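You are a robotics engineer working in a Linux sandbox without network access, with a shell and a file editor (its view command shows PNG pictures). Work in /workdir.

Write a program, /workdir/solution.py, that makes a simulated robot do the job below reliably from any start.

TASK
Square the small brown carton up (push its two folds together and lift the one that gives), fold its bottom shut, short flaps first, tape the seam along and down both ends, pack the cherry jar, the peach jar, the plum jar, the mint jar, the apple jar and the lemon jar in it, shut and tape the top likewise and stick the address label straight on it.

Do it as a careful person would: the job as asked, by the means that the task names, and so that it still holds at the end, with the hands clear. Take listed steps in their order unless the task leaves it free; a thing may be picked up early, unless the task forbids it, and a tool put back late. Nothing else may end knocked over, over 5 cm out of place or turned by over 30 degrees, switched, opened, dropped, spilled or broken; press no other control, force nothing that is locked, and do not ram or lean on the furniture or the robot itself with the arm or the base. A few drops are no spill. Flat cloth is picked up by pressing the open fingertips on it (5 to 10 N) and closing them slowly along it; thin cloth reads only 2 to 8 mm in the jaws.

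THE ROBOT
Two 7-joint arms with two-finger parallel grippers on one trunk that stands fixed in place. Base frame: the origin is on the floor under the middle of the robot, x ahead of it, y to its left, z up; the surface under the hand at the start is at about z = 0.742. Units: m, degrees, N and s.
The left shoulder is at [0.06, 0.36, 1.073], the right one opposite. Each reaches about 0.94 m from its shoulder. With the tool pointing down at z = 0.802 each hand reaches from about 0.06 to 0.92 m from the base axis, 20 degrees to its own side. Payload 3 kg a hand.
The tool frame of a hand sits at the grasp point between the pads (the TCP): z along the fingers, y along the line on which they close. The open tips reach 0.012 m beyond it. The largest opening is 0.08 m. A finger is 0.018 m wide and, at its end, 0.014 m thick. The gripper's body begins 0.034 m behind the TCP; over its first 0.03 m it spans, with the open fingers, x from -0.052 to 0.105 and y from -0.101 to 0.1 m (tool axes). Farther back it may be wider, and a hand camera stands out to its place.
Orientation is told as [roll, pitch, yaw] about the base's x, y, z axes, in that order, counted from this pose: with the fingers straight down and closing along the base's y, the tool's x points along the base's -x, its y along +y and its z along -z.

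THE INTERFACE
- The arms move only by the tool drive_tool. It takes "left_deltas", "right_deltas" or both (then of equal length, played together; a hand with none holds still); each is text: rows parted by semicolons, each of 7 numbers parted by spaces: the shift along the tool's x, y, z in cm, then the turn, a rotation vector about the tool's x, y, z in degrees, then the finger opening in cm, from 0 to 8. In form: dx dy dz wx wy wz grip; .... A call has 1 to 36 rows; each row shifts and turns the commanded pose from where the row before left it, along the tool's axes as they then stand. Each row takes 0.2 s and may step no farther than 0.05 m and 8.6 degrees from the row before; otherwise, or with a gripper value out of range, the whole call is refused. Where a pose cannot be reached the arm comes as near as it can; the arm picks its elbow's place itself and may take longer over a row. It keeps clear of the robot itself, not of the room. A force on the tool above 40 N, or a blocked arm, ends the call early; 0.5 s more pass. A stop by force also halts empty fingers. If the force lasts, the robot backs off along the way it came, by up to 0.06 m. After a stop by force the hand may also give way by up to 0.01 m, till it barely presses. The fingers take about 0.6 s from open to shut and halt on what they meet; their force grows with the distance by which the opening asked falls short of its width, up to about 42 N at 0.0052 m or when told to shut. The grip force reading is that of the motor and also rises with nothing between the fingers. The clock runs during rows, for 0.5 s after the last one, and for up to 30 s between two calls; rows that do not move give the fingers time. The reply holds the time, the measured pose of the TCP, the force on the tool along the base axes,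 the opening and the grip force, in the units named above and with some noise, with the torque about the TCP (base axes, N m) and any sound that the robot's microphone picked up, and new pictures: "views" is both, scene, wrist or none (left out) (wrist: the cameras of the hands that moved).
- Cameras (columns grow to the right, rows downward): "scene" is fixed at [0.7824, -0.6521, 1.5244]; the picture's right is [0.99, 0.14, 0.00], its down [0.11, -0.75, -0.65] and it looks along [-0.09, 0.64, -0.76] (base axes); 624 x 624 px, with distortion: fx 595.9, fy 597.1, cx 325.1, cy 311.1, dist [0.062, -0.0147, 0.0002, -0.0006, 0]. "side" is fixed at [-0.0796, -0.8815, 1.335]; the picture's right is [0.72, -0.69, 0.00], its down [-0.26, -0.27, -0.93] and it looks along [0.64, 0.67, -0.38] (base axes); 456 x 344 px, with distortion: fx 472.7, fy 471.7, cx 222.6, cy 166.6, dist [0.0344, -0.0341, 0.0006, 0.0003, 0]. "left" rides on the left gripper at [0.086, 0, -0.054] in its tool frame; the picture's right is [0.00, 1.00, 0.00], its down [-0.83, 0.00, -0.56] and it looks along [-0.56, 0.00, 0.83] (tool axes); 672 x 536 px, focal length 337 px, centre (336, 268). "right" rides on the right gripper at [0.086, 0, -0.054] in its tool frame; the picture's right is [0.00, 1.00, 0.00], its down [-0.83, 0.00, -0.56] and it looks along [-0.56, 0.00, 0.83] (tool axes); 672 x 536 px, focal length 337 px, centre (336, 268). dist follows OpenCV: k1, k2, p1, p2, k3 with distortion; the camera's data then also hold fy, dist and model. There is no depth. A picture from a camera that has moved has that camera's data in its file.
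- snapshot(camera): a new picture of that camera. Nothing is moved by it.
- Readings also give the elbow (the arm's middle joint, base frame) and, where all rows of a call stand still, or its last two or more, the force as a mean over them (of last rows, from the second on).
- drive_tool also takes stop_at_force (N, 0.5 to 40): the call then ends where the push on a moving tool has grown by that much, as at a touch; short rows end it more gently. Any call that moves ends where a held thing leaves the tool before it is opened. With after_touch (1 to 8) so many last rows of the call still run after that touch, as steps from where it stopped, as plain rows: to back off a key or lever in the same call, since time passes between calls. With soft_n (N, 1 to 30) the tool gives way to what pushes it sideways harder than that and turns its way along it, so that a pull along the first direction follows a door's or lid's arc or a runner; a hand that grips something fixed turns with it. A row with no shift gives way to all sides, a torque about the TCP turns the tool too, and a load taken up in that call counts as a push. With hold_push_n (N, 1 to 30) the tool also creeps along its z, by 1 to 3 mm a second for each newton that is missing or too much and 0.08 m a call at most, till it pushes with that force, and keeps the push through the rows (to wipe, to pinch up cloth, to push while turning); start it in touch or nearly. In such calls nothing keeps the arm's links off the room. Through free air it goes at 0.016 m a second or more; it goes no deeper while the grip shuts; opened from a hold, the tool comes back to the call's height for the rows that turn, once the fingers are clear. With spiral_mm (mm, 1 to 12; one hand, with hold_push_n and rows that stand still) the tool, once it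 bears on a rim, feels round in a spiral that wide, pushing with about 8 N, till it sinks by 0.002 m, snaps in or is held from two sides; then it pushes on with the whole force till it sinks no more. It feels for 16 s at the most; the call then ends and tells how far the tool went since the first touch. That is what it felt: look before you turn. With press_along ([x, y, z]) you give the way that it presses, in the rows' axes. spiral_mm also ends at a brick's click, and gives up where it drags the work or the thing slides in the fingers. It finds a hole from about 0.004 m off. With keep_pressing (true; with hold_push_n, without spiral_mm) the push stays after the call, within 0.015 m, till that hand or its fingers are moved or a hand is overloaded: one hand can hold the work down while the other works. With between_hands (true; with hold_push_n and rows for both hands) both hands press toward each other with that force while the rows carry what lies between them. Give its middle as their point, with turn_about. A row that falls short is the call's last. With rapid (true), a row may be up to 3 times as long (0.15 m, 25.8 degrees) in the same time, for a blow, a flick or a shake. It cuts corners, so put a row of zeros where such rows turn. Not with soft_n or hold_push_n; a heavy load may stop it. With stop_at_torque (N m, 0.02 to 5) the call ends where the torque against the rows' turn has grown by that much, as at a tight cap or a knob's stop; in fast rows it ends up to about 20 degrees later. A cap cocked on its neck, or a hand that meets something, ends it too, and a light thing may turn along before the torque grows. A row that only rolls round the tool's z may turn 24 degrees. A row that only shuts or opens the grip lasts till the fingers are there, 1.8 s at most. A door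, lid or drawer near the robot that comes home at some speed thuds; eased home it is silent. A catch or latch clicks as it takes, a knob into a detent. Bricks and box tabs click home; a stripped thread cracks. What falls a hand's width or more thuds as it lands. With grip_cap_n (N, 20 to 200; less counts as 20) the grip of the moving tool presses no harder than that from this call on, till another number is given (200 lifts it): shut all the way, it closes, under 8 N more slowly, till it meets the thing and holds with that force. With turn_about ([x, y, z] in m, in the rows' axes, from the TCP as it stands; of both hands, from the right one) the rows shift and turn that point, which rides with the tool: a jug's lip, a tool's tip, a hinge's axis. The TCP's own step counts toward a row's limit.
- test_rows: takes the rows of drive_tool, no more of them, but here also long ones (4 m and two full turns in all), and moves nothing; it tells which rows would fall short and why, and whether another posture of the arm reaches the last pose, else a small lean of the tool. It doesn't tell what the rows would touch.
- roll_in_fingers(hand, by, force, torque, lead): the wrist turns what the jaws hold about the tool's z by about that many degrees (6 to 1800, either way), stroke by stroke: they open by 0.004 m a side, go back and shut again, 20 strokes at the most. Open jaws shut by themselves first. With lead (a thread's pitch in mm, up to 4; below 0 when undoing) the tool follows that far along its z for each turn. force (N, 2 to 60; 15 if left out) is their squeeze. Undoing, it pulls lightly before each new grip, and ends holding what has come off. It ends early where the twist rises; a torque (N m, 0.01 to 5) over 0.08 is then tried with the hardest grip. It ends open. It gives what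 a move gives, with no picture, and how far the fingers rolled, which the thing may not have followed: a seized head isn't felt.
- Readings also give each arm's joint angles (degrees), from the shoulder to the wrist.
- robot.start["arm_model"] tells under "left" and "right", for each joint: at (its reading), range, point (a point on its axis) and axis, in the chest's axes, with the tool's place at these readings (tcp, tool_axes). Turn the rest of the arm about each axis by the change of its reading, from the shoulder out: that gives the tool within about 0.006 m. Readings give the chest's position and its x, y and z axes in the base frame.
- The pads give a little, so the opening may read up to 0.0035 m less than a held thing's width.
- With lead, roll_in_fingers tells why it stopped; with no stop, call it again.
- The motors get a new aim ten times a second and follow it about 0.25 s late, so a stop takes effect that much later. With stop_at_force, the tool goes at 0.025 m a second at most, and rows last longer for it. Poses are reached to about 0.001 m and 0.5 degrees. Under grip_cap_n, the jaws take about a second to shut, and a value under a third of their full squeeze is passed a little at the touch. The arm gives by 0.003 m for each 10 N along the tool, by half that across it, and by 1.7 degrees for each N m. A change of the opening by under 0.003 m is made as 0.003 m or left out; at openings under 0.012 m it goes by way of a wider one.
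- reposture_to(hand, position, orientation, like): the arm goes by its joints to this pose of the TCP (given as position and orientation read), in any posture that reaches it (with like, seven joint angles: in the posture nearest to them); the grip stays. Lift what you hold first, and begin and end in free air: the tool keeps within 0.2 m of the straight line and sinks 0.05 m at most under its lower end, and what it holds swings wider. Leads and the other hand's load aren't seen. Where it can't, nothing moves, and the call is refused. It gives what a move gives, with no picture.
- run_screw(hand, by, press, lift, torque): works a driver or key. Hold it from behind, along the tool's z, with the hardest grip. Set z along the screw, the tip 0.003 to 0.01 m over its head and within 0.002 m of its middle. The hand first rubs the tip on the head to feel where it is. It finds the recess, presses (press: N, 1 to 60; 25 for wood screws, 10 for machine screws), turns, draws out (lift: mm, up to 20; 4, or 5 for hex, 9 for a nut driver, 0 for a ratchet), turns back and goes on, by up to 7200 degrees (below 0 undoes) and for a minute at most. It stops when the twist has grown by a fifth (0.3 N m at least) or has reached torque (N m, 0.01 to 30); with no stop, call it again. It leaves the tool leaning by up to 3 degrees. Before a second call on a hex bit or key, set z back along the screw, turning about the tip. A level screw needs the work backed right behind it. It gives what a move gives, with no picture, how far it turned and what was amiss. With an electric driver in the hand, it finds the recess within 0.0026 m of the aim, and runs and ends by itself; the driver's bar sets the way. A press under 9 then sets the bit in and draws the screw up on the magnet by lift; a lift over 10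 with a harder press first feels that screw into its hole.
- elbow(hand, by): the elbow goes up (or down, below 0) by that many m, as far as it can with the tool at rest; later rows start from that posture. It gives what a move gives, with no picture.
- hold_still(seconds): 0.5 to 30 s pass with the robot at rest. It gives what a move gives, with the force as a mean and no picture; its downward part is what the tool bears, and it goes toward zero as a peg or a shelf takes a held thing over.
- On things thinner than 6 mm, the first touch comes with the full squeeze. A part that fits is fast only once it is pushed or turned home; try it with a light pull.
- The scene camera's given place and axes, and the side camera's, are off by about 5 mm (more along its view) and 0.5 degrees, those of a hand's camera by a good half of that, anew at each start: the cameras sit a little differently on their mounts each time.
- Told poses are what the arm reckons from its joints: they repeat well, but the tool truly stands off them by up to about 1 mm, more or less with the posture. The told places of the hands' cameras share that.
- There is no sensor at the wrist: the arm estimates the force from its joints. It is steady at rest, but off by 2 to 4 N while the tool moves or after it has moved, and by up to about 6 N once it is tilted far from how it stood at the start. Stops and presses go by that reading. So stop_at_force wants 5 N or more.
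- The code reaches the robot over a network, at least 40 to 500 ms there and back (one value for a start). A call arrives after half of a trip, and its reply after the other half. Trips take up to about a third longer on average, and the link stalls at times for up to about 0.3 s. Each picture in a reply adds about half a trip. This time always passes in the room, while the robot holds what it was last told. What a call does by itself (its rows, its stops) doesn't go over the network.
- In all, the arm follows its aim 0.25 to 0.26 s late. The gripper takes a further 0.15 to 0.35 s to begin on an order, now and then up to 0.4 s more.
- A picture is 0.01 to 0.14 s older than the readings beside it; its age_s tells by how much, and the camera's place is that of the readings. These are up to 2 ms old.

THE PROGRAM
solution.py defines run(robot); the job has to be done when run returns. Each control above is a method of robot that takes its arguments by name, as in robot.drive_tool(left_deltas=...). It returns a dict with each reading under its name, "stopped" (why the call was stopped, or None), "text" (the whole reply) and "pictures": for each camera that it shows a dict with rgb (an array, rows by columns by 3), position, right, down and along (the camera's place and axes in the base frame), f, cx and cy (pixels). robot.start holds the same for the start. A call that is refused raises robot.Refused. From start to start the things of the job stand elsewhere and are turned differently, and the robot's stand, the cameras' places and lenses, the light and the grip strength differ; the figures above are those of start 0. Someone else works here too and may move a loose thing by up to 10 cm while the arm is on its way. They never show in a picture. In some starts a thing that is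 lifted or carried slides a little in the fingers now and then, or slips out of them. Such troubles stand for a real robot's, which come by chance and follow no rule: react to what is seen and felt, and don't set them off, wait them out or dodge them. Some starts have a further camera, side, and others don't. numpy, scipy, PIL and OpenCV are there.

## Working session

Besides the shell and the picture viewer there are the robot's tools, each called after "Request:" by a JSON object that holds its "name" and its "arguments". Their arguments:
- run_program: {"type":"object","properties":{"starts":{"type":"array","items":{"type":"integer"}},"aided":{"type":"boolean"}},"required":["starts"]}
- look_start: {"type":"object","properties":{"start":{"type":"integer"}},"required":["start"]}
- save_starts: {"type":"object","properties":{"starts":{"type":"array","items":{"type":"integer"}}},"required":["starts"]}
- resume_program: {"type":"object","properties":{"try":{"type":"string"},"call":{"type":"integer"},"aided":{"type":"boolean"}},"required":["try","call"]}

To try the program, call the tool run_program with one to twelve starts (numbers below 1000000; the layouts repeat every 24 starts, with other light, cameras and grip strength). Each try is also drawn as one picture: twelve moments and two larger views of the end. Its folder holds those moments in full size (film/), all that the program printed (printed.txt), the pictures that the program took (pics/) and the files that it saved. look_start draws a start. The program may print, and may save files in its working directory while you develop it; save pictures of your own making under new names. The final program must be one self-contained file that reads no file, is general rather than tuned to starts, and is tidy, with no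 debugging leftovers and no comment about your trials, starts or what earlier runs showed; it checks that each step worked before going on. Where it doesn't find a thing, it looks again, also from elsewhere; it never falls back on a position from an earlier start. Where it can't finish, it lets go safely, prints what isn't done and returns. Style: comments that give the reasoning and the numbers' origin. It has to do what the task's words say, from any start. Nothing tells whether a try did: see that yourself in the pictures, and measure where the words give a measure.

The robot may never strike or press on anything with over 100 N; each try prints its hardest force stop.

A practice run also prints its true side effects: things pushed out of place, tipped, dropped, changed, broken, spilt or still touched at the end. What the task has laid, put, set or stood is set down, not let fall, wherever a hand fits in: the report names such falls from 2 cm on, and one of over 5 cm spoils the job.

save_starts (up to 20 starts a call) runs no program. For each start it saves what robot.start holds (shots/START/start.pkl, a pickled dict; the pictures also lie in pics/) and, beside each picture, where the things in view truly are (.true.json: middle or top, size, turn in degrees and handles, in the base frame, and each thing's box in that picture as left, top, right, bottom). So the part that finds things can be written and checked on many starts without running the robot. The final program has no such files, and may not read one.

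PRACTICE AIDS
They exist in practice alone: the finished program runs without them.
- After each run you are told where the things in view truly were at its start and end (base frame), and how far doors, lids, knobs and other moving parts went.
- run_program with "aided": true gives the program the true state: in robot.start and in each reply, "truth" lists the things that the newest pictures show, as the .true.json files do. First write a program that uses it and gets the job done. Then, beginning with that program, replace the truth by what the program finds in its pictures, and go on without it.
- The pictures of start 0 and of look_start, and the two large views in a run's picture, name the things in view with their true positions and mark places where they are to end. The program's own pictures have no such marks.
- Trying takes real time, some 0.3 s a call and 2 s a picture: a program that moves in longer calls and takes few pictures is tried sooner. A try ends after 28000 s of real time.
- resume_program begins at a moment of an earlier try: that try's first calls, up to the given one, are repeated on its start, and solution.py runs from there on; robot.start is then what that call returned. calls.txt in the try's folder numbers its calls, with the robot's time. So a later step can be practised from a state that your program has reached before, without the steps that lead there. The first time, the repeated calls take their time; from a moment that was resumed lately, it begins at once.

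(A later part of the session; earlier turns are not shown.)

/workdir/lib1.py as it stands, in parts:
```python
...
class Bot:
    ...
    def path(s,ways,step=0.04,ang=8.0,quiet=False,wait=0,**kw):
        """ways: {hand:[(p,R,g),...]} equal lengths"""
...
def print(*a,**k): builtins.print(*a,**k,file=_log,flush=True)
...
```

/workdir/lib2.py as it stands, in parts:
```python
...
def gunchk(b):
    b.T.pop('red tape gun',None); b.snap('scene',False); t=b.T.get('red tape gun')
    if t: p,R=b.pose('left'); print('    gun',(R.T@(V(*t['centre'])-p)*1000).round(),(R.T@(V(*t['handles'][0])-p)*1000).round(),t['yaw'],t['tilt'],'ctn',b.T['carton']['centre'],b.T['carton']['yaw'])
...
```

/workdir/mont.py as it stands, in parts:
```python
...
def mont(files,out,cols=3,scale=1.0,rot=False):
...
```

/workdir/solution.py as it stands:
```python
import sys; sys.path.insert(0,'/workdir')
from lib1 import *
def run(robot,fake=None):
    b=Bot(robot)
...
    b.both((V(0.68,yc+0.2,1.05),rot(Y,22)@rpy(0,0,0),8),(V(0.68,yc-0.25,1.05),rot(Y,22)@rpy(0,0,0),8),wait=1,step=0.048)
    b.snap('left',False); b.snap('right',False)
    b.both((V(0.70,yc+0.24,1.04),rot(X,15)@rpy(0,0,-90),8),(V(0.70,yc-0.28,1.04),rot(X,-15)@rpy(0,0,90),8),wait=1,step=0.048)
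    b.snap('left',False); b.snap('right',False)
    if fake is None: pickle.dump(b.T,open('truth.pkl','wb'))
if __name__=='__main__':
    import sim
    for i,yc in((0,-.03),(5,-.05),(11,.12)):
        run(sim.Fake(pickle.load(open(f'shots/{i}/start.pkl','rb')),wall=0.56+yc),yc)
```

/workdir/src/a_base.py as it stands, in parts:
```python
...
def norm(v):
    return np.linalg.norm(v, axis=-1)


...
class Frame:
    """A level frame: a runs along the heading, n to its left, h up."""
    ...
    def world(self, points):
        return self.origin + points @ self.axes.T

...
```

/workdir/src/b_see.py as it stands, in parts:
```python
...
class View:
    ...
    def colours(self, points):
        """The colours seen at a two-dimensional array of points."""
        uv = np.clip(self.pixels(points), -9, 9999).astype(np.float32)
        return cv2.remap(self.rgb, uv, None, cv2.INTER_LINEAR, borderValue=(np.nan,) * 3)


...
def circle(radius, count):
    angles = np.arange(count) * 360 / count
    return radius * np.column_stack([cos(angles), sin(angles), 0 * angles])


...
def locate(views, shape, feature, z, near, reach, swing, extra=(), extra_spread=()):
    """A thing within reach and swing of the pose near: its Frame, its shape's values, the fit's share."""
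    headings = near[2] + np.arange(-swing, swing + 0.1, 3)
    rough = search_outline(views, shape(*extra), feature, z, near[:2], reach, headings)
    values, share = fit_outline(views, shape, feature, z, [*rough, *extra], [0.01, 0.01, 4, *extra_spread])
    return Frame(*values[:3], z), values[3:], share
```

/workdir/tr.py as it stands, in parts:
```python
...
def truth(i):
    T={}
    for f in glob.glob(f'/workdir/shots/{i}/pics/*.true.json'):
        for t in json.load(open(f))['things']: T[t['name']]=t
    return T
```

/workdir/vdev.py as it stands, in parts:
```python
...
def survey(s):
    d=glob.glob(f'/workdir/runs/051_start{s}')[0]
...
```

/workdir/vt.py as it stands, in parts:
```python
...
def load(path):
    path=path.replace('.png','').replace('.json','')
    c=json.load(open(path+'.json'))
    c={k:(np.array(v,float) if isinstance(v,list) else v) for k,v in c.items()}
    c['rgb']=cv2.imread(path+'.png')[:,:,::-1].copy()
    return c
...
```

```bash
cd /workdir; for n in 045 046 047 048 049; do echo "=== $n"; cat runs/${n}_start0/solution.py; done; cat sim.py; cat kin.py
```

```text
=== 045
import sys; sys.path.insert(0,'/workdir')
from lib2 import *
def run(robot,fake=False):
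    b=Bot(robot); B=Box((0.635,0.0195),18,0.8345)
    for n,c in dict(plum=(.585,.252),cherry=(.584,.40),peach=(.661,.41),mint=(.681,-.55),apple=(.6,-.55),lemon=(.897,-.303)).items(): b.T[n+' jar']={'centre':[*c,0.77]}
    b.repost('left',V(0.58,0.16,1.03),B.R(-90),[15,15,5,115,0,50,-55]); b.repost('right',V(0.62,-0.16,1.03),B.R(90),[15,15,5,115,0,50,80])
    splay(b,B); b.move('right',V(0.6,-0.3,1.0),rpy(0,0,0))
    pack_one(b,B,'left','cherry',0,-0.027,-50,0,ypick=-40)
    pack_one(b,B,'left','peach',0,0.027,-50,0,ypick=-40)
    pack_one(b,B,'left','plum',0.05,0.015,0,6,push=1)
if __name__=='__main__':
    import sim; f=sim.Fake(q={'left':[-3, 21, 30, 109, -13, 53, -128],'right':[2,-9,4,128,0,61,6]}); import lib2; lib2.jars=lambda *a:0; run(f,True)
=== 046
import sys; sys.path.insert(0,'/workdir')
from lib2 import *
def run(robot,fake=False):
    b=Bot(robot); B=Box((0.635,0.0195),18,0.8345)
    for n,c in dict(mint=(.681,-.55),apple=(.6,-.55),lemon=(.62,-.30)).items(): b.T[n+' jar']={'centre':[*c,0.77]}
    b.repost('right',V(0.6,-0.35,1.05),rpy(0,0,0),[2,-9,4,128,0,61,6])
    R=rpy(0,-15,0)
    b.path({'right':[(V(.897,-.303,0.88),R,7),(V(.897,-.303,0.788),R,7)]},step=0.03,wait=1); b.move('right',g=0,grip_cap_n=40,wait=1)
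    b.path({'right':[(V(.897,-.303,0.88),R,0),(V(.66,-.3,0.88),R,0),(V(.62,-.3,0.80),R,0)]}); b.move('right',V(.62,-.3,0.788),step=0.005,wait=1); b.move('right',g=7); b.move('right',V(.62,-.3,0.9))
    pack_one(b,B,'right','mint',0.05,-0.015,0,5)
    pack_one(b,B,'right','apple',-0.05,-0.015,180,5,push=-1,ypick=70)
    pack_one(b,B,'right','lemon',-0.05,0.015,180,5,ypick=70)
    B.ds=B.d
    b.repost('right',V(0.5,-0.1,1.05),B.R(0,10,-20),[0,0,35,135,15,30,-6]); b.repost('left',V(0.72,0.12,1.05),B.R(-180,-18),[-5,30,30,90,-5,50,-130])
    crease_shorts(b,B,106)
    close_longs(b,B,-84)
if __name__=='__main__':
    import sim; f=sim.Fake(q={'left':[23,3,-12,129,4,53,26],'right':[108, -64, -84, 119, -64, 83, 48]}); import lib2; lib2.jars=lambda *a:0; run(f,True)
=== 047
import sys; sys.path.insert(0,'/workdir')
from lib2 import *
def run(robot,fake=False):
    b=Bot(robot); B=Box((0.6415,0.0218),22,0.8345)
    if not fake: b.cmd['right']=(b.cmd['right'][0]-Z*0.005,b.cmd['right'][1])
    b.move('left',V(0.56,0.25,1.05),rpy(0,0,-100))
    pg,Rg=take_gun(b,(0.672,0.3132),8.7)
    if fake: robot.extra=sim.GUN
    hp,R=tape2(b,B,fake=fake)
    b.path({'left':[(V(0.65,0.27,1.08),rot(Y,30)@Rg,0),(pg+Z*0.1,Rg,0)]},quiet=True)
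    b.path({'left':[(pg+Z*0.02,Rg,0),(pg,Rg,0)]},step=0.015,wait=2); b.move('left',g=5,wait=2,quiet=True); b.move('left',pg+Z*0.15,quiet=True)
    b.path({'right':[(hp+Z*0.09,R,8),(V(0.76,-0.08,1.0),rpy(0,0,150),8)]}); b.snap('right'); 
    b.path({'right':[(V(0.6,-0.15,1.0),rpy(0,0,70),8),(V(0.5,-0.1,0.95),rpy(0,0,20),8)]}); b.snap('right'); b.move('right',V(0.55,-0.35,1.05),rpy(0,0,0)); b.snap('scene'); b.snap('side')
if __name__=='__main__':
    import sim, lib2; lib2.gunchk=lambda b:0
    run(sim.Fake(q={'left':[-32, 12, 50, 137, 66, 25, -114],'right':[0, 68, 42, 60, -1, 79, -114]}),True)
=== 048
import sys; sys.path.insert(0,'/workdir')
from lib2 import *
def lab(b,cam='scene'):
    b.snap(cam,False); t=b.T.get('address label'); print('    label',t and (t['centre'],t['yaw'],t['tilt'],t.get('foot_top_z'),t['size']),[l for l in b.last['text'].split('\n') if 'heard' in l])
def run(robot,fake=False):
    b=Bot(robot); B=Box((0.6415,0.0218),22,0.8345)
    c=V(0.76,-0.395,0.817); phi=0; t=37; e=rot(Z,phi)@X
    R=rot(Z,phi)@rot(Y,t-90)@rpy(0,0,90); tip=c-e*(0.057-0.015); p=tip-R[:,2]*0.012
    b.repost('left',V(0.6,0.22,1.05),rpy(0,0,-90),[15,5,5,120,0,55,-65])
    b.repost('right',p-e*0.06+Z*0.12,R,[-70,70,63,122,-150,36,0])
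    b.path({'right':[(p-e*0.04,R,3),(p,R,3)]},step=0.02,wait=1); lab(b); b.snap('right',False)
    b.move('right',g=1.4,wait=1,quiet=True); b.move('right',g=0,grip_cap_n=25,wait=2); lab(b); b.snap('right',False)
    b.move('right',p+Z*0.02,step=0.005,wait=1); lab(b); b.snap('side',False)
    b.move('right',p+Z*0.06+e*0.01,step=0.008,wait=1); lab(b); b.snap('side',False)
    b.move('right',p+Z*0.13+e*0.02,step=0.015,wait=1); lab(b); b.snap('side',False); b.snap('right',False)
    R2=rot(Z,B.psi)@rot(Y,t-90)@rpy(0,0,90)
    b.move('right',B.p(-0.045,-0.033,0.13)-R2[:,2]*0.012,R2,step=0.03,wait=2); lab(b); b.snap('side',False); b.snap('right',False)
if __name__=='__main__':
    import sim
    run(sim.Fake(q={'left':[17,30,-15,100,9,51,-174],'right':[-10, -9, 11, 132, 2, 56, 0]}),True)
=== 049
import sys; sys.path.insert(0,'/workdir')
from lib2 import *
def lab(b,cam="scene"):
    if not b.T: return
    b.snap(cam,False); t=b.T.get('address label'); print('    label',t and (t['centre'],t['yaw'],t['tilt'],t.get('foot_top_z'),t['size']),[l for l in b.last['text'].split('\n') if 'heard' in l],b.T['carton']['centre'])
def run(robot,fake=False):
    b=Bot(robot); B=Box((0.6415,0.0218),22,0.8345); b.grip['right']=0
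    t=37; n=-0.031
    R=rot(Z,B.psi)@rot(Y,t-90)@rpy(0,0,90)
    def at(h,back=0,g=0):
        ch=np.interp(h,[0.018,0.05,0.07],[0.0965,0.0985,0.0985]); a=0.057-np.sqrt(ch**2-min(h,0.07)**2)
        return (B.p(a-back,n,0.0015+h)-R[:,2]*0.012,R,g)
    b.path({'right':[at(0.09)]},wait=2); lab(b); b.snap('right',False)
    b.path({'right':[at(0.07),at(0.06),at(0.05)]},step=0.006,wait=1); lab(b); b.snap('right',False)
    b.path({'right':[at(h) for h in(0.04,0.03,0.024,0.019)]},step=0.006,wait=1); lab(b); b.snap('right',False)
    b.path({'right':[at(0.019,0,1.2)]},wait=3); lab(b); b.snap('right',False)
    b.path({'right':[at(0.019,0.012,1.2)]},step=0.004,wait=1); lab(b); b.snap('right',False)
    b.path({'right':[at(0.019,0.035,1.2)]},step=0.004,wait=1); lab(b); b.snap('right',False)
    b.path({'right':[(B.p(-0.12,n,0.12),R,1.2)]},wait=1); lab(b); b.snap('right',False)
if __name__=='__main__':
    import sim
    run(sim.Fake(q={'left':[12, 3, 2, 118, 0, 59, -76],'right':[-45, 54, 80, 126, -128, 43, 2]}),True)
"""offline kinematic stand-in for the robot: postures, reach, arm-arm and arm-wall clearance"""
import numpy as np, kin
from kin import Rot,Arm,rot
from scipy.spatial import cKDTree
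R0=np.diag([-1.,1,-1])
def boxpts(x,y,z,d=0.008):
    g=[np.linspace(a,b,max(2,int((b-a)/d)+1)) for a,b in(x,y,z)]
    P=np.stack(np.meshgrid(*g,indexing='ij'),-1).reshape(-1,3)
    on=np.zeros(len(P),bool)
    for i in range(3): on|=(P[:,i]==g[i][0])|(P[:,i]==g[i][-1])
    return P[on]
def _body():
    B=boxpts((-.031,.031),(-.1,.1),(-.1,-.034)); B[:,0]*=np.interp(abs(B[:,1]),[0.03,0.1],[1,0.65])
    a=np.linspace(0,6.28,24); W=np.array([[.045*np.cos(t),.045*np.sin(t),z] for t in a for z in np.arange(-.2,-.1,.012)])
    return np.vstack([B,boxpts((-.052,-.028),(-.016,.016),(-.077,-.04)),boxpts((.079,.105),(-.013,.013),(-.075,-.049)),boxpts((.03,.08),(-.01,.01),(-.085,-.07)),W])
BODY=_body()
def fingers(g):
    F=boxpts((-.009,.009),(0,1),(-.034,.012),0.006); F=F[(F[:,1]==0)|(F[:,1]==1)]; F[:,1]=g/2+F[:,1]*np.interp(F[:,2],[-.02,.008],[.026,.014])
    return np.vstack([F,F*[1,-1,1]])
def links(A,q):
    p,R,P,Ax=A.fk(q,True); S=[]
    for a,b,r in((1,2,.06),(2,3,.06)):
        for t in np.linspace(0,1,7): S.append([*(P[a]+(P[b]-P[a])*t),r])
    sg=1 if A.h=='right' else -1; f=-sg*Ax[4]; y=Ax[5]*sg
    for k in(-.055,0,.055): S.append([*(P[3]+Ax[3]*k),.055])
    for t,k,r in((.34,0,.058),(.3,0,.058),(.25,0,.058),(.2,.02,.055),(.15,.05,.045),(.1,.075,.04),(.05,.085,.042),(0,.08,.05),(0,.04,.048),(0,0,.048)): S.append([*(P[4]+f*t+y*k),r])
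    for t in(.03,.07,.11,.14): S.append([*(P[6]-R[:,2]*t),.047])
    return np.array(S),p,R,P
class Fake:
    def __init__(s,start=kin.S,wall=0.53,q=None):
        s.A={h:Arm(h,start) for h in('left','right')}; s.q={h:np.array(q[h] if q else start[h+'_joint angles'],float) for h in s.A}
        s.g={h:0.08 for h in s.A}; s.cmd={h:s.A[h].fk(s.q[h]) for h in s.A}; s.wall=wall; s.start=s.reply(); s.extra=None; s.env=None; s.n=0; s.verbose=True
    def reply(s):
        r={'stopped':None,'text':'','clock':0,'pictures':{}}
        for h in s.A:
            p,R=s.cmd[h]; r[h+'_position']=list(np.round(p,4)); r[h+'_orientation']=list(Rot.from_matrix(R@R0.T).as_euler('xyz',degrees=True))
            r[h+'_wrist_force']=r[h+'_torque']=[0,0,0]; r[h+'_opening']=s.g[h]; r[h+'_grip_force']=0; r[h+'_joint angles']=list(s.q[h]); r[h+'_elbow']=list(s.A[h].fk(s.q[h],True)[2][3])
        return r
    def measure(s,m):
        L={h:links(s.A[h],s.q[h]) for h in s.A}; H={h:np.vstack([BODY,fingers(s.g[h])])@L[h][2].T+L[h][1] for h in s.A}
        if s.extra is not None: H['left']=np.vstack([H['left'],s.extra@L['left'][2].T+L['left'][1]])
        l,r=L['left'][0],L['right'][0]
        d=min((np.linalg.norm(l[:,None,:3]-r[None,:,:3],axis=2)-l[:,3:]-r[:,3]).min(),(cKDTree(H['left']).query(r[:,:3])[0]-r[:,3]).min(),(cKDTree(H['right']).query(l[:,:3])[0]-l[:,3]).min(),cKDTree(H['left']).query(H['right'][::2])[0].min())
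        v={'arms':d,'wall':s.wall-max((l[7:,1]+l[7:,3]).max(),H['left'][:,1].max())}
        for h in s.A:
            v[h[0]+'lim']=np.minimum(s.q[h]-s.A[h].lim[:,0],s.A[h].lim[:,1]-s.q[h]).min()/1000; v[h[0]+'q4']=s.q[h][3]/1000; v[h[0]+'q6']=s.q[h][5]/1000
            v[h[0]+'z']=min(H[h][:len(BODY),2].min(),(L[h][0][:,2]-L[h][0][:,3]).min())-0.742
            if s.env: v[h[0]+'env']=s.env(H[h][:len(BODY)])
        for k in v: m[k]=min(m.get(k,9),v[k])
    def say(s,m,tag):
        s.n+=1
        if s.verbose: print('%3d'%s.n,tag,' '.join('%s %d'%(k,v*1000) for k,v in m.items() if k in('arms','wall') or (k[0] in tag and v<{'lim':.012,'q4':.055,'q6':.012,'z':.08,'env':.02}[k[1:]])),*[h[0]+str(np.round(s.q[h]).astype(int).tolist()).replace(' ','') for h in s.A if h[0] in tag])
    def drive_tool(s,left_deltas=None,right_deltas=None,**k):
        rows={h:[[float(v) for v in r.split()] for r in d.split(';')] for h,d in(('left',left_deltas),('right',right_deltas)) if d}; m={}; bad=''
        for i in range(len(next(iter(rows.values())))):
            for h in rows:
                r=rows[h][i]; p,R=s.cmd[h]
                for t in(.5,1):
                    c=(p+R@np.array(r[:3])/100*t,R@Rot.from_rotvec(np.array(r[3:6])*t,degrees=True).as_matrix())
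                    s.q[h],ok=s.A[h].ik(*c,s.q[h])
                s.cmd[h]=c; s.g[h]=r[6]/100
                if not ok and h not in bad: bad+=' FAIL %s ROW %d'%(h,i)
            s.measure(m)
        s.say(m,''.join(h[0] for h in rows)+bad.upper()); return s.reply()
    def elbow(s,hand,by):
        A=s.A[hand]; q=s.q[hand]; z0=A.fk(q,True)[2][3][2]; m={}
        for _ in range(150):
            p,R,P,Ax=A.fk(q,True); n=np.linalg.svd(np.vstack([np.cross(Ax,p-P).T,Ax.T]))[2][-1]
            c=[A.ik(*s.cmd[hand],q+sg*2*n)[0] for sg in(1,-1)]; zs=[A.fk(x,True)[2][3][2]*np.sign(by) for x in c]; i=int(np.argmax(zs))
            if zs[i]<=P[3][2]*np.sign(by)+1e-5 or abs(P[3][2]-z0)>=abs(by): break
            q=c[i]
        s.q[hand]=q; s.measure(m); s.say(m,hand[0]+' ELBOW'); return s.reply()
    def reposture_to(s,hand,position,orientation,like):
        c=(np.array(position),kin.rpy(*orientation)); q,ok=s.A[hand].ik(*c,np.array(like,float),pull=np.array(like,float)); q0=s.q[hand]; m={}
        for t in np.linspace(0,1,10): s.q[hand]=q0+(q-q0)*t; s.measure(m)
        s.cmd[hand]=c; s.say(m,hand[0]+' REPOST'+('' if ok else ' FAIL')); return s.reply()
    def hold_still(s,seconds): return s.reply()
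    def snapshot(s,camera): return {'pictures':{camera:None}}

GUN=np.vstack([boxpts((-.11,.015),(-.011,.011),(-.018,.018)),boxpts((.0,.125),(-.045,.015),(.022,.028)),np.array([[.081+.051*np.cos(t),-.023+.051*np.sin(t),z] for t in np.linspace(0,6.28,30) for z in(-.026,0,.022)]),boxpts((.125,.194),(.01,.047),(-.027,.028))])
def clear(ql,qr,extra=None,g=(0.022,0.08)):
    f=Fake(q={'left':ql,'right':qr}); f.extra=extra; f.g={'left':g[0],'right':g[1]}; m={}; f.measure(m); return round(m['arms']*1000),round(m['wall']*1000)
def why(ql,qr,g=(0.08,0.08),extra=None):
    A={h:Arm(h) for h in('left','right')}; q={'left':np.array(ql,float),'right':np.array(qr,float)}; g=dict(zip(A,g))
    L={h:links(A[h],q[h]) for h in A}; T={h:np.vstack([BODY,fingers(g[h])]) for h in A}
    if extra is not None: T['left']=np.vstack([T['left'],extra])
    H={h:T[h]@L[h][2].T+L[h][1] for h in A}; l,r=L['left'][0],L['right'][0]
    D=np.linalg.norm(l[:,None,:3]-r[None,:,:3],axis=2)-l[:,3:]-r[:,3]; print('link-link %d'%(D.min()*1000),np.unravel_index(D.argmin(),D.shape),end='; ')
    for a,b,S in(('left','right',r),('right','left',l)):
        d,i=cKDTree(H[a]).query(S[:,:3]); d=d-S[:,3]; k=d.argmin(); print(a,'hand',T[a][i[k]].round(3),'-link',k,'%d'%(d[k]*1000),end='; ')
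    d,i=cKDTree(H['left']).query(H['right']); k=d.argmin(); print('hands %d'%(d[k]*1000),T['left'][i[k]].round(3),T['right'][k].round(3))
import numpy as np, pickle
from scipy.spatial.transform import Rotation as Rot
from scipy.optimize import least_squares
R0=np.diag([-1.,1.,-1.]); X,Y,Z=np.eye(3)
def rpy(r,p,y): return Rot.from_euler('xyz',[r,p,y],degrees=True).as_matrix()@R0
def rot(ax,deg):
    ax=np.asarray(ax,float); ax=ax/np.linalg.norm(ax); a=np.radians(deg)
    K=np.array([[0,-ax[2],ax[1]],[ax[2],0,-ax[0]],[-ax[1],ax[0],0]]); return np.eye(3)+np.sin(a)*K+(1-np.cos(a))*K@K
S=pickle.load(open('/workdir/shots/0/start.pkl','rb'))
class Arm:
    def __init__(s,h,start=S):
        m=start['arm_model'][h]; c=np.array(start['chest position'])
        s.at=np.array(m['at']); s.lim=np.array(m['range']); s.pt=np.array(m['point'])+c; s.ax=np.array(m['axis']); s.tcp=np.array(m['tcp'])+c; s.R=np.array(m['tool_axes']).T
        u,_,vt=np.linalg.svd(s.R); s.R=u@vt; s.h=h
    def fk(s,q,full=False):
        R=np.eye(3); t=np.zeros(3); P=[];A=[]
        for i in range(7):
            P.append(R@s.pt[i]+t); A.append(R@s.ax[i])
            Q=rot(s.ax[i],q[i]-s.at[i]); t=t+R@(s.pt[i]-Q@s.pt[i]); R=R@Q
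        if full: return R@s.tcp+t,R@s.R,np.array(P),np.array(A)
        return R@s.tcp+t,R@s.R
    def ik(s,p,R,q0,it=60,pull=None,margin=3):
        q=np.array(q0,float)
        for k in range(it):
            p1,R1,P,A=s.fk(q,True)
            e=np.r_[p-p1,0.3*Rot.from_matrix(R@R1.T).as_rotvec()]
            if np.linalg.norm(e)<2e-4 and (pull is None or k>20): return q,True
            J=np.vstack([np.cross(A,p1-P).T,0.3*A.T])
            lo=q<=s.lim[:,0]+margin+1e-6; hi=q>=s.lim[:,1]-margin-1e-6
            for _ in range(2):
                Jp=J.T@np.linalg.inv(J@J.T+1e-4*np.eye(6)); d=Jp@e
                if pull is not None and k<=20: d+=0.3*(np.eye(7)-Jp@J)@np.radians(pull-q)
                bad=(lo&(d<0))|(hi&(d>0))
                if not bad.any(): break
                J=J.copy(); J[:,bad]=0
            d*=min(1,0.4/np.abs(d).max()); q=np.clip(q+np.degrees(d),s.lim[:,0]+margin,s.lim[:,1]-margin)
        return q,False
    def all(s,p,R,n=40,seed=0):
        rng=np.random.default_rng(seed); out=[]
        for _ in range(n):
            q0=rng.uniform(s.lim[:,0],s.lim[:,1]); q0[1]=abs(q0[1])*0.8; q0[0]*=0.5
            q,ok=s.ik(np.array(p,float),R,q0)
            if ok: out.append((q,s.fk(q,True)[2]))
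        return out
    def report(s,p,R,n=60,k=8):
        o=[(q,P) for q,P in s.all(p,R,n) if abs(q[0])<125]
        o.sort(key=lambda a:a[1][3][1])
        for q,P in o[::max(1,len(o)//k)]: print('   ',np.round(q).astype(int),'elbow',np.round(P[3],2),'wrist',np.round(P[4],2))
        if not o: print('    none')
def frame(z,x):
    z=np.array(z,float);z/=np.linalg.norm(z);x=np.array(x,float);x=x-z*(x@z);x/=np.linalg.norm(x);return np.stack([x,np.cross(z,x),z],1)
def follow(A,q,poses,n=20,pr=True):
    q=np.array(q,float); p0,Ra=A.fk(q); out=[]
    for p,R in poses:
        rv=Rot.from_matrix(R@Ra.T).as_rotvec(); good=True; ey=[]; mg=99; jump=0
        for t in np.linspace(0,1,n+1)[1:]:
            q1,ok=A.ik(p0+(np.array(p)-p0)*t,Rot.from_rotvec(rv*t).as_matrix()@Ra,q); good&=ok; jump=max(jump,np.abs(q1-q).max()); q=q1
            P=A.fk(q,True)[2]; ey.append(abs(P[2:4,1]).max()); mg=min(mg,np.minimum(q-A.lim[:,0],A.lim[:,1]-q).min()); out.append(q)
        p0,Ra=np.array(p),R
        if pr: print('  ',np.round(q).astype(int),'ok' if good else 'FAIL','elbow',np.round(P[3],2),'max|y| %.2f margin %d jump %d'%(max(ey),mg,jump))
    return out
```

```bash
cd /workdir; cat vdev.py tr.py vt.py lg rp crop.py mont.py; ls runs/049_start0 shots | head -60
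```

```text
"""offline access to saved pictures as View objects"""
import sys,glob,json,pickle,cv2,numpy as np
def build(parts=None):
    return ''.join(open(f).read() for f in sorted(glob.glob('/workdir/src/*.py')))
exec(build())
np.set_printoptions(precision=4,suppress=True,linewidth=200)
def finger_hulls(p,R,g):
    F=np.array([(x,y,z) for x in(-.013,.013) for y,z in((-.004,.016),(.018,.016),(.03,-.02),(.03,-.05),(-.004,-.05))])
    return [p+((F+[0,g/2,0])*[1,s,1])@R.T for s in(1,-1)]
def loadv(path,g=0.08,mount=np.zeros(6)):
    c=json.load(open(path+'.json')); c['rgb']=cv2.imread(path+'.png')[:,:,::-1].copy()
    A=np.column_stack([c['right'],c['down'],c['along']]); C=np.column_stack([(0,1,0),(-.827,0,-.563),(-.563,0,.827)]); R=A@np.linalg.inv(C); p=np.array(c['position'])-R@(0.086,0,-0.054)
    return View(path.split('_')[-1],c,finger_hulls(p,R,g),mount)
def survey(s):
    d=glob.glob(f'/workdir/runs/051_start{s}')[0]
    return [loadv(f[:-4]) for f in sorted(glob.glob(d+'/pics/*t.png'))],pickle.load(open(d+'/truth.pkl','rb'))
NAMES='cherry peach plum mint apple lemon'.split()
import json,glob,pickle
def truth(i):
    T={}
    for f in glob.glob(f'/workdir/shots/{i}/pics/*.true.json'):
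        for t in json.load(open(f))['things']: T[t['name']]=t
    return T
import numpy as np, cv2, json, pickle, glob
def load(path):
    path=path.replace('.png','').replace('.json','')
    c=json.load(open(path+'.json'))
    c={k:(np.array(v,float) if isinstance(v,list) else v) for k,v in c.items()}
    c['rgb']=cv2.imread(path+'.png')[:,:,::-1].copy()
    return c
def proj(c,P):
    P=np.asarray(P,float); d=P-c['position']
    z=d@c['along']; x=d@c['right']/z; y=d@c['down']/z
    if 'dist' in c:
        k1,k2,p1,p2,k3=c['dist']; r2=x*x+y*y; s=1+k1*r2+k2*r2*r2+k3*r2**3
        x,y=x*s+2*p1*x*y+p2*(r2+2*x*x), y*s+p1*(r2+2*y*y)+2*p2*x*y
    uv=np.stack([c['cx']+c['f']*x,c['cy']+c.get('fy',c['f'])*y],-1)
    uv[z<0.01]=-1e4
    return uv
def ray(c,uv):
    uv=np.asarray(uv,float)
    x=(uv[...,0]-c['cx'])/c['f']; y=(uv[...,1]-c['cy'])/c.get('fy',c['f'])
    if 'dist' in c:
        k1,k2,p1,p2,k3=c['dist']; x0,y0=x,y
        for _ in range(6):
            r2=x*x+y*y; s=1+k1*r2+k2*r2*r2+k3*r2**3
            x=(x0-2*p1*x*y-p2*(r2+2*x*x))/s; y=(y0-p1*(r2+2*y*y)-2*p2*x*y)/s
    return x[...,None]*c['right']+y[...,None]*c['down']+c['along']
def onz(c,uv,z):
    d=ray(c,uv); t=(z-c['position'][2])/d[...,2]
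    return c['position']+t[...,None]*d
def tri(obs):
    A=np.zeros((3,3));b=np.zeros(3)
    for c,uv in obs:
        d=ray(c,uv);d/=np.linalg.norm(d);M=np.eye(3)-np.outer(d,d);A+=M;b+=M@c['position']
    return np.linalg.solve(A,b)
def ortho(c,z,x0,x1,y0,y1,res=0.001,grid=0.1):
    xs=np.arange(x1,x0,-res); ys=np.arange(y1,y0,-res)
    P=np.stack([*np.meshgrid(xs,ys,indexing='ij'),np.full((len(xs),len(ys)),z)],-1)
    uv=proj(c,P).astype(np.float32)
    m=cv2.remap(c['rgb'][:,:,::-1].copy(),uv[...,0],uv[...,1],cv2.INTER_LINEAR)
    if grid:
        for x in np.arange(np.ceil(x0/grid)*grid,x1,grid):
            r=int(round((x1-x)/res)); m[r:r+1,::3]=(255,255,0); cv2.putText(m,'%.2f'%x,(0,r),0,0.4,(0,255,255),1)
        for y in np.arange(np.ceil(y0/grid)*grid,y1,grid):
            r=int(round((y1-y)/res)); m[::3,r:r+1]=(255,255,0); cv2.putText(m,'%.2f'%y,(r,12),0,0.4,(0,255,255),1)
    return m
#!/bin/bash
# show log of newest run
d=$(ls -d /workdir/runs/* | tail -1); echo $d; cut -c1-${W:-190} $d/log.txt | ${@:-cat}
#!/bin/bash
# last calls of the newest run
d=$(ls -d /workdir/runs/* | tail -1); tail -${1:-1} $d/calls.txt | cut -c1-26 | tr '\n' ';'
import sys,cv2,glob,numpy as np
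from mont import mont
# crop.py N [scale]: last N scene/side pictures of newest run, cropped round the carton
d=sorted(glob.glob('/workdir/runs/*'))[-1]; n=int(sys.argv[1]); s=float(sys.argv[2]) if len(sys.argv)>2 else 1.4
ims=[]
for f in sorted(glob.glob(d+'/pics/*.png'))[-n:]:
    m=cv2.imread(f)
    if 'scene' in f: m=m[110:390,130:490]
    elif 'side' in f: m=cv2.resize(m[50:236,60:300],(360,280),interpolation=cv2.INTER_CUBIC)
    else: m=cv2.resize(cv2.rotate(m,cv2.ROTATE_180),(360,280),interpolation=cv2.INTER_AREA)
    m=cv2.resize(m,None,fx=s,fy=s,interpolation=cv2.INTER_CUBIC); cv2.putText(m,f.split('/')[-1][:-4],(4,16),0,0.55,(0,255,255),2); ims.append(m)
mont(ims,'/workdir/v/m.png',cols=min(len(ims),int(sys.argv[3]) if len(sys.argv)>3 else 2))
import sys,cv2,numpy as np,os
def mont(files,out,cols=3,scale=1.0,rot=False):
    ims=[]
    for f in files:
        m=cv2.imread(f) if isinstance(f,str) else f
        if rot: m=cv2.rotate(m,cv2.ROTATE_180)
        if scale!=1: m=cv2.resize(m,None,fx=scale,fy=scale,interpolation=cv2.INTER_AREA if scale<1 else cv2.INTER_CUBIC)
        m=m.copy()
        if isinstance(f,str): cv2.putText(m,os.path.basename(f)[:-4],(4,16),0,0.55,(0,255,255),2)
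        ims.append(m)
    H=max(m.shape[0] for m in ims);W=max(m.shape[1] for m in ims)
    ims=[cv2.copyMakeBorder(m,0,H-m.shape[0],0,W-m.shape[1],0) for m in ims]
    while len(ims)%cols: ims.append(np.zeros_like(ims[0]))
    cv2.imwrite(out,np.vstack([np.hstack(ims[i:i+cols]) for i in range(0,len(ims),cols)]))
if __name__=='__main__':
    import argparse
    a=argparse.ArgumentParser();a.add_argument('files',nargs='+');a.add_argument('-o',default='/workdir/v/m.png');a.add_argument('-c',type=int,default=3);a.add_argument('-s',type=float,default=1);a.add_argument('-r',action='store_true')
    a=a.parse_args();mont(a.files,a.o,a.c,a.s,a.r)
runs/049_start0:
calls.txt
film
film.png
log.txt
pics
printed.txt
solution.py

shots:
0
1
10
1000
11
12
13
14
15
16
17
18
19
2
20
21
22
23
24
25
29
3
34
4
48
5
5003
53
6
7
8
9
```

View /workdir/start0/pics/000_scene.png

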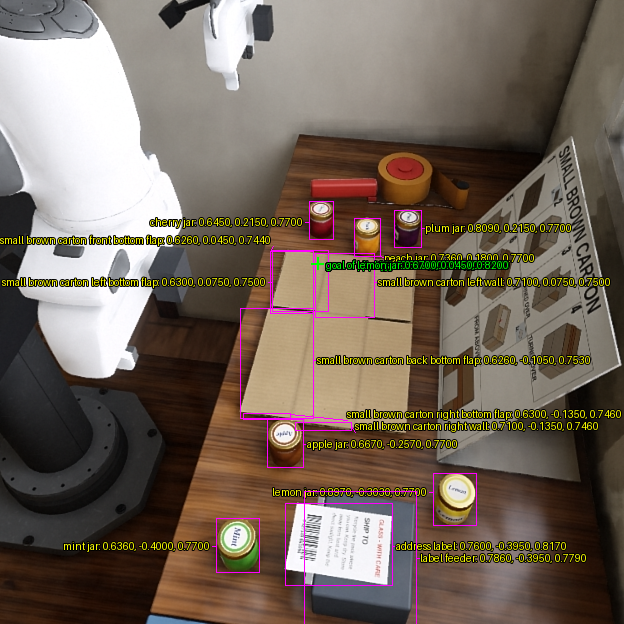

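```bash
cd /workdir; cat > v/lay.py <<'E'
import sys; sys.path.insert(0,'/workdir')
from vdev import *
from tr import truth
from mont import mont
ims=[]
for i in range(24):
    T=truth(i)
    if i<12:
        t2=pickle.load(open(f'/workdir/runs/051_start{24+i}/truth.pkl','rb'))
        if i==0: print(type(t2), list(t2)[:30] if isinstance(t2,dict) else t2[:2])
        T={**t2,**T}
    m=np.full((210,480,3),255,np.uint8); S=400
    P=lambda p:(int((0.7-p[1])*S),int((1.03-p[0])*S))
    def rect(c,yaw,a0,a1,n0,n1,col):
        F=Frame(c[0],c[1],yaw,0); cv2.polylines(m,[np.array([P(F.at(a,n)) for a,n in((a0,n0),(a1,n0),(a1,n1),(a0,n1))])],True,col,1)
    cv2.line(m,P((.545,.7)),P((.545,-.5)),(0,0,0)); cv2.line(m,P((.5,0)),P((.56,0)),(0,0,0))
    for k,t in T.items():
        if k.endswith(' jar'): cv2.circle(m,P(t['centre']),int(.023*S),(0,0,255),1); cv2.putText(m,k[:2],np.add(P(t['centre']),(-7,4)),0,.35,(0,0,0))
    if 'address label' in T: t=T['address label']; rect(t['centre'],t['yaw'],-.034,.086,-.06,.06,(0,128,0)); rect(t['centre'],t['yaw'],-.057,.057,-.038,.038,(0,200,0))
    for k in T:
        if k=='small brown carton' or k=='carton':
            t=T[k]; rect(t['centre'],t['yaw'],-.1215,.1215,-.255,.105,(0,100,200))
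    if 'red tape gun' in T:
        t=T['red tape gun']; rect(t['handles'][0],t['yaw'],-.06,.245,-.047,.075,(255,0,0))
    cv2.putText(m,str(i),(2,14),0,.5,(0,0,0)); cv2.rectangle(m,(0,0),(479,209),(128,128,128))
    ims.append(m)
mont(ims,'/workdir/v/m.png',cols=3)
E
python3 v/lay.py; python3 -c "
from tr import truth
T=truth(5)
for k,t in T.items(): print(k,{a:b for a,b in t.items() if a not in('name','box')})
" | cut -c1-220
```

```text
<class 'dict'> ['carton', 'cherry jar', 'carton inside', 'peach jar', 'plum jar', 'mint jar', 'apple jar', 'lemon jar', 'address label', 'carton left bottom flap', 'carton right bottom flap', 'carton front bottom flap', 'carton back bottom flap', 'carton left wall', 'carton right wall', 'carton back wall', 'label feeder', 'carton left top flap', 'red tape gun']
small brown carton {'centre': [0.67, 0.028, 0.744], 'size': [0.21, 0.091, 0.004], 'yaw': -77.0, 'tilt': 0, 'foot_top_z': [0.742, 0.745]}
cherry jar {'centre': [0.715, 0.182, 0.77], 'size': [0.046, 0.046, 0.056], 'yaw': 10.0, 'tilt': 0, 'foot_top_z': [0.742, 0.798]}
small brown carton inside {'top': [0.632, 0.019, 0.82], 'size': [0.198, 0.138], 'yaw': -77.0}
peach jar {'centre': [0.63, 0.229, 0.77], 'size': [0.046, 0.046, 0.056], 'yaw': 66.0, 'tilt': 0, 'foot_top_z': [0.742, 0.798]}
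plum jar {'centre': [0.86, 0.209, 0.77], 'size': [0.046, 0.046, 0.056], 'yaw': -73.0, 'tilt': 0, 'foot_top_z': [0.742, 0.798]}
mint jar {'centre': [0.627, -0.344, 0.77], 'size': [0.046, 0.046, 0.056], 'yaw': -48.0, 'tilt': 0, 'foot_top_z': [0.742, 0.798]}
apple jar {'centre': [0.711, -0.26, 0.77], 'size': [0.046, 0.046, 0.056], 'yaw': -56.0, 'tilt': 0, 'foot_top_z': [0.742, 0.798]}
lemon jar {'centre': [0.79, -0.292, 0.77], 'size': [0.046, 0.046, 0.056], 'yaw': -173.0, 'tilt': 0, 'foot_top_z': [0.742, 0.798]}
address label {'centre': [0.783, -0.394, 0.817], 'size': [0.076, 0.114, 0.0], 'yaw': -91.0, 'tilt': 0, 'foot_top_z': [0.816, 0.818]}
small brown carton back bottom flap {'centre': [0.621, -0.137, 0.753], 'handles': [[0.599, -0.177, 0.753]], 'moves': 'turns', 'axis': [0.22, -0.98, 0.0], 'pivot': [0.658, -0.129, 0.753], 'now': 0.0, 'shut_open': [90.0, 0
small brown carton right bottom flap {'centre': [0.631, -0.166, 0.746], 'handles': [[0.597, -0.149, 0.746]], 'moves': 'turns', 'axis': [-0.22, 0.98, -0.03], 'pivot': [0.669, -0.157, 0.746], 'now': -0.0, 'shut_open': [90.
small brown carton right wall {'centre': [0.71, -0.148, 0.746], 'moves': 'turns', 'axis': [-0.98, -0.22, 0.0], 'pivot': [0.693, -0.075, 0.745], 'now': 2.0, 'shut_open': [90.0, 0.0]}
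small brown carton back wall {'centre': [0.703, -0.119, 0.753], 'moves': 'turns', 'axis': [-0.98, -0.22, 0.0], 'pivot': [0.726, -0.221, 0.751], 'now': 178.0, 'shut_open': [90.0, 0.0]}
small brown carton left wall {'centre': [0.664, 0.057, 0.75], 'moves': 'turns', 'axis': [-0.98, -0.22, 0.0], 'pivot': [0.68, -0.016, 0.751], 'now': 2.0, 'shut_open': [90.0, 0.0]}
small brown carton left top flap {'centre': [0.742, 0.074, 0.75], 'handles': [[0.771, 0.081, 0.75]], 'moves': 'turns', 'axis': [-0.22, 0.98, -0.03], 'pivot': [0.704, 0.066, 0.75], 'now': 0.0, 'shut_open': [90.0, 0.0]}
small brown carton left bottom flap {'centre': [0.586, 0.04, 0.75], 'handles': [[0.562, 0.01, 0.751]], 'moves': 'turns', 'axis': [0.22, -0.98, 0.03], 'pivot': [0.623, 0.048, 0.75], 'now': 0.0, 'shut_open': [90.0, 0.0]}
```

View /workdir/v/m.png

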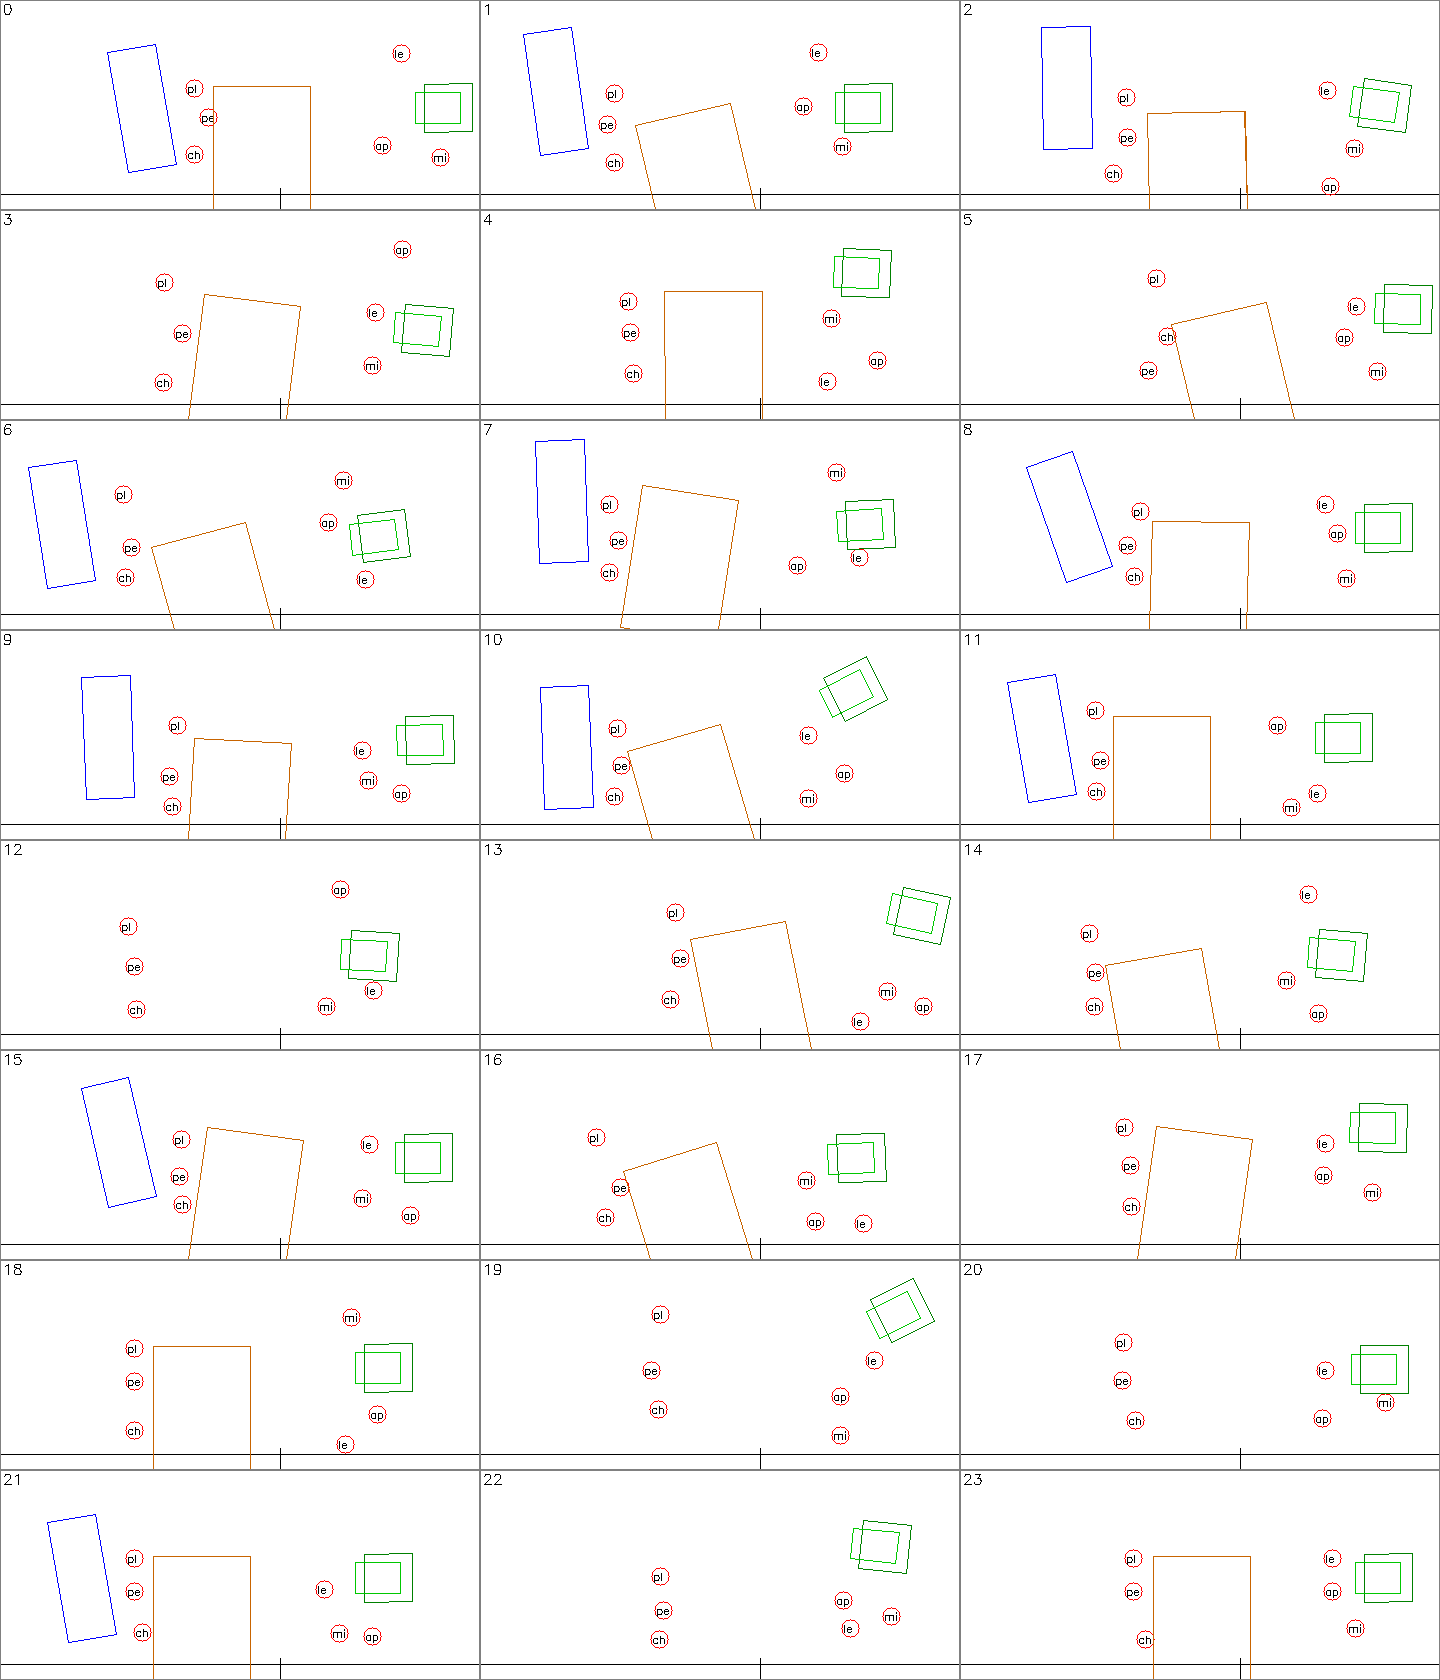

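```bash
cd /workdir; grep -E "feel|heard|gun" runs/047_start0/log.txt | cut -c1-130 | head -70; grep -h SHORT runs/*/log.txt | head -3 | cut -c1-400; tail -4 runs/049_start0/calls.txt | cut -c1-150; ls v/*.py; nproc
```

```text
    gun [ 43. -17.   0.] [-50.   0.   1.] 8.0 0 ctn [0.67, -0.049, 0.789] -158.0
    gun [ 43. -17.  -0.] [-50.  -0.   0.] 64.0 89 ctn [0.67, -0.049, 0.789] -158.0
   feel near -0.1300 f 0.0 t 0.0 lag -0.2 0.022
   feel near -0.1280 f -0.3 t -0.1 lag -1.0 0.022
   feel near -0.1260 f -0.2 t -0.0 lag -0.7 0.022
   feel near -0.1240 f -0.6 t -0.4 lag -0.4 0.022
   feel near -0.1220 f -0.0 t -0.2 lag -1.1 0.022
   feel near -0.1200 f 0.8 t -0.5 lag -0.5 0.022
   feel near -0.1180 f 1.8 t 0.4 lag 0.8 0.022
   feel near -0.1160 f 3.7 t 1.8 lag 2.5 0.022
   feel near -0.1140 f 3.6 t 3.7 lag 4.3 0.022
    ['heard: rip, snap, rip, rip']
    ['heard: rip']
    gun [ 44. -18.  -0.] [-51.  -0.   0.] -159.0 90 ctn [0.67, -0.049, 0.789] -158.0
   feel top 0.0160 f 0.0 t 0.0 lag 0.2 0.022
   feel top 0.0150 f 2.2 t -11.1 lag 1.2 0.022
   feel top 0.0140 f 4.5 t -20.0 lag 2.2 0.022
   feel top 0.0130 f 6.7 t -28.9 lag 3.2 0.022
    ['heard: rip']
    gun [ 43. -18.  -0.] [-51.   0.   1.] -158.0 90 ctn [0.67, -0.049, 0.789] -158.0
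    ['heard: rip, rip, rip, rip, rip']
    gun [ 42. -18.   0.] [-50.   1.   1.] -158.0 90 ctn [0.67, -0.049, 0.789] -158.0
   feel far 0.1250 f 0.0 t 0.0 lag -0.3 0.022
   feel far 0.1235 f 1.5 t 0.6 lag 0.7 0.022
   feel far 0.1220 f 3.0 t 2.3 lag 2.2 0.022
   feel far 0.1205 f 5.9 t 4.0 lag 3.2 0.022
   feel far 0.1190 f 6.9 t 3.0 lag 4.8 0.022
   feel far 0.1175 f 7.4 t 3.9 lag 5.5 0.022
   feel far 0.1160 f 8.4 t 4.4 lag 5.4 0.0223
   feel far 0.1145 f 8.5 t 4.7 lag 5.4 0.0223
   feel far 0.1130 f 9.0 t 4.9 lag 6.2 0.0223
   feel far 0.1115 f 9.4 t 4.7 lag 6.5 0.0226
    ['heard: rip, snap, rip']
    gun [ 44. -15.  -0.] [-50.  -2.   1.] -158.0 90 ctn [0.67, -0.049, 0.789] -158.0
    ['heard: snap']
    gun [ 44. -18.   1.] [-49.   0.   1.] 141.0 90 ctn [0.67, -0.049, 0.789] -158.0
SHORT ['left hand out of reach, approached as far as the arm can: row 1 (row 1: the arm would meet the other arm; short by 0.011 m and 0.0 degrees)']
SHORT ['right hand out of reach, approached as far as the arm can: row 18 (row 18: the arm would meet the other arm; short by 0.006 m and 2.0 degrees)']
SHORT ['left hand out of reach, approached as far as the arm can: row 5 (row 5: the arm is stretched; short by 0.005 m and 0.0 degrees)']
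439 787.6 s snapshot
440 789.0 s drive_tool
441 789.2 s snapshot
442 789.3 s snapshot
v/lay.py
2
```

```bash
cd /workdir; cat solution.py; grep -n "locate\|table_edges\|gather_lids" v/*.py | cut -c1-230 | head -20; ls v/*.png | head -50
```

```text
import sys; sys.path.insert(0,'/workdir')
from lib1 import *
def run(robot,fake=None):
    b=Bot(robot)
    yc=fake if fake is not None else (b.T['carton left wall']['centre'][1]-0.105 if 'carton left wall' in b.T else b.T['address label']['centre'][1]+0.33)
    b.both((V(0.68,yc+0.2,1.05),rot(Y,22)@rpy(0,0,0),8),(V(0.68,yc-0.25,1.05),rot(Y,22)@rpy(0,0,0),8),wait=1,step=0.048)
    b.snap('left',False); b.snap('right',False)
    b.both((V(0.70,yc+0.24,1.04),rot(X,15)@rpy(0,0,-90),8),(V(0.70,yc-0.28,1.04),rot(X,-15)@rpy(0,0,90),8),wait=1,step=0.048)
    b.snap('left',False); b.snap('right',False)
    if fake is None: pickle.dump(b.T,open('truth.pkl','wb'))
if __name__=='__main__':
    import sim
    for i,yc in((0,-.03),(5,-.05),(11,.12)):
        run(sim.Fake(pickle.load(open(f'shots/{i}/start.pkl','rb')),wall=0.56+yc),yc)
v/a.png
v/b.png
v/m.png
v/m0.png
v/m1.png
```

```bash
cd /workdir; cat > v/t.py <<'E'
import sys; sys.path.insert(0,'/workdir')
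from vdev import *
from mont import mont
ims=[]
for s in (24,32):
    V,T=survey(s)
    c=T['carton left wall']['centre'][1]-0.105
    F,_,sh=locate(V,leaflet_outline,whiteness,TABLE,(0.87,c,0),(0.08,0.1),9)
    print(F.pose,sh,[f.split('/')[-1] for f in sorted(glob.glob(f'runs/051_start{s}/pics/*t.png'))])
    u,v=np.meshgrid(np.arange(0.23,-0.23,-0.0006),np.arange(0.33,-0.03,-0.0006))
    d=vec(0.63,0,1)/norm(vec(0.63,0,1))
    P=F.world(np.stack([v*d[0],u,v*d[2]],-1))
    k=[i for i,x in enumerate(V) if x.axes[2,2]>-0.7]
    im=np.nan_to_num(V[k[0]].colours(P)); im2=np.nan_to_num(V[k[1]].colours(P))
    if s==24: ims.append(np.where((u>0)[...,None],im,im2).astype(np.uint8)[...,::-1])
    else: ims.append(np.nan_to_num(V[k[0]].rgb).astype(np.uint8)[...,::-1])
mont(ims,'v/m.png',cols=2)
E
python3 v/t.py
```

```text
[ 0.8794 -0.0307  1.0081] 0.4910394265232975 ['000_left.png', '000_right.png', '002_left.png', '003_right.png', '006_left.png', '007_right.png']Traceback (most recent call last):
  File "/workdir/v/t.py", line 14, in <module>
    im=np.nan_to_num(V[k[0]].colours(P)); im2=np.nan_to_num(V[k[1]].colours(P))
                       ~^^^
IndexError: list index out of range
```

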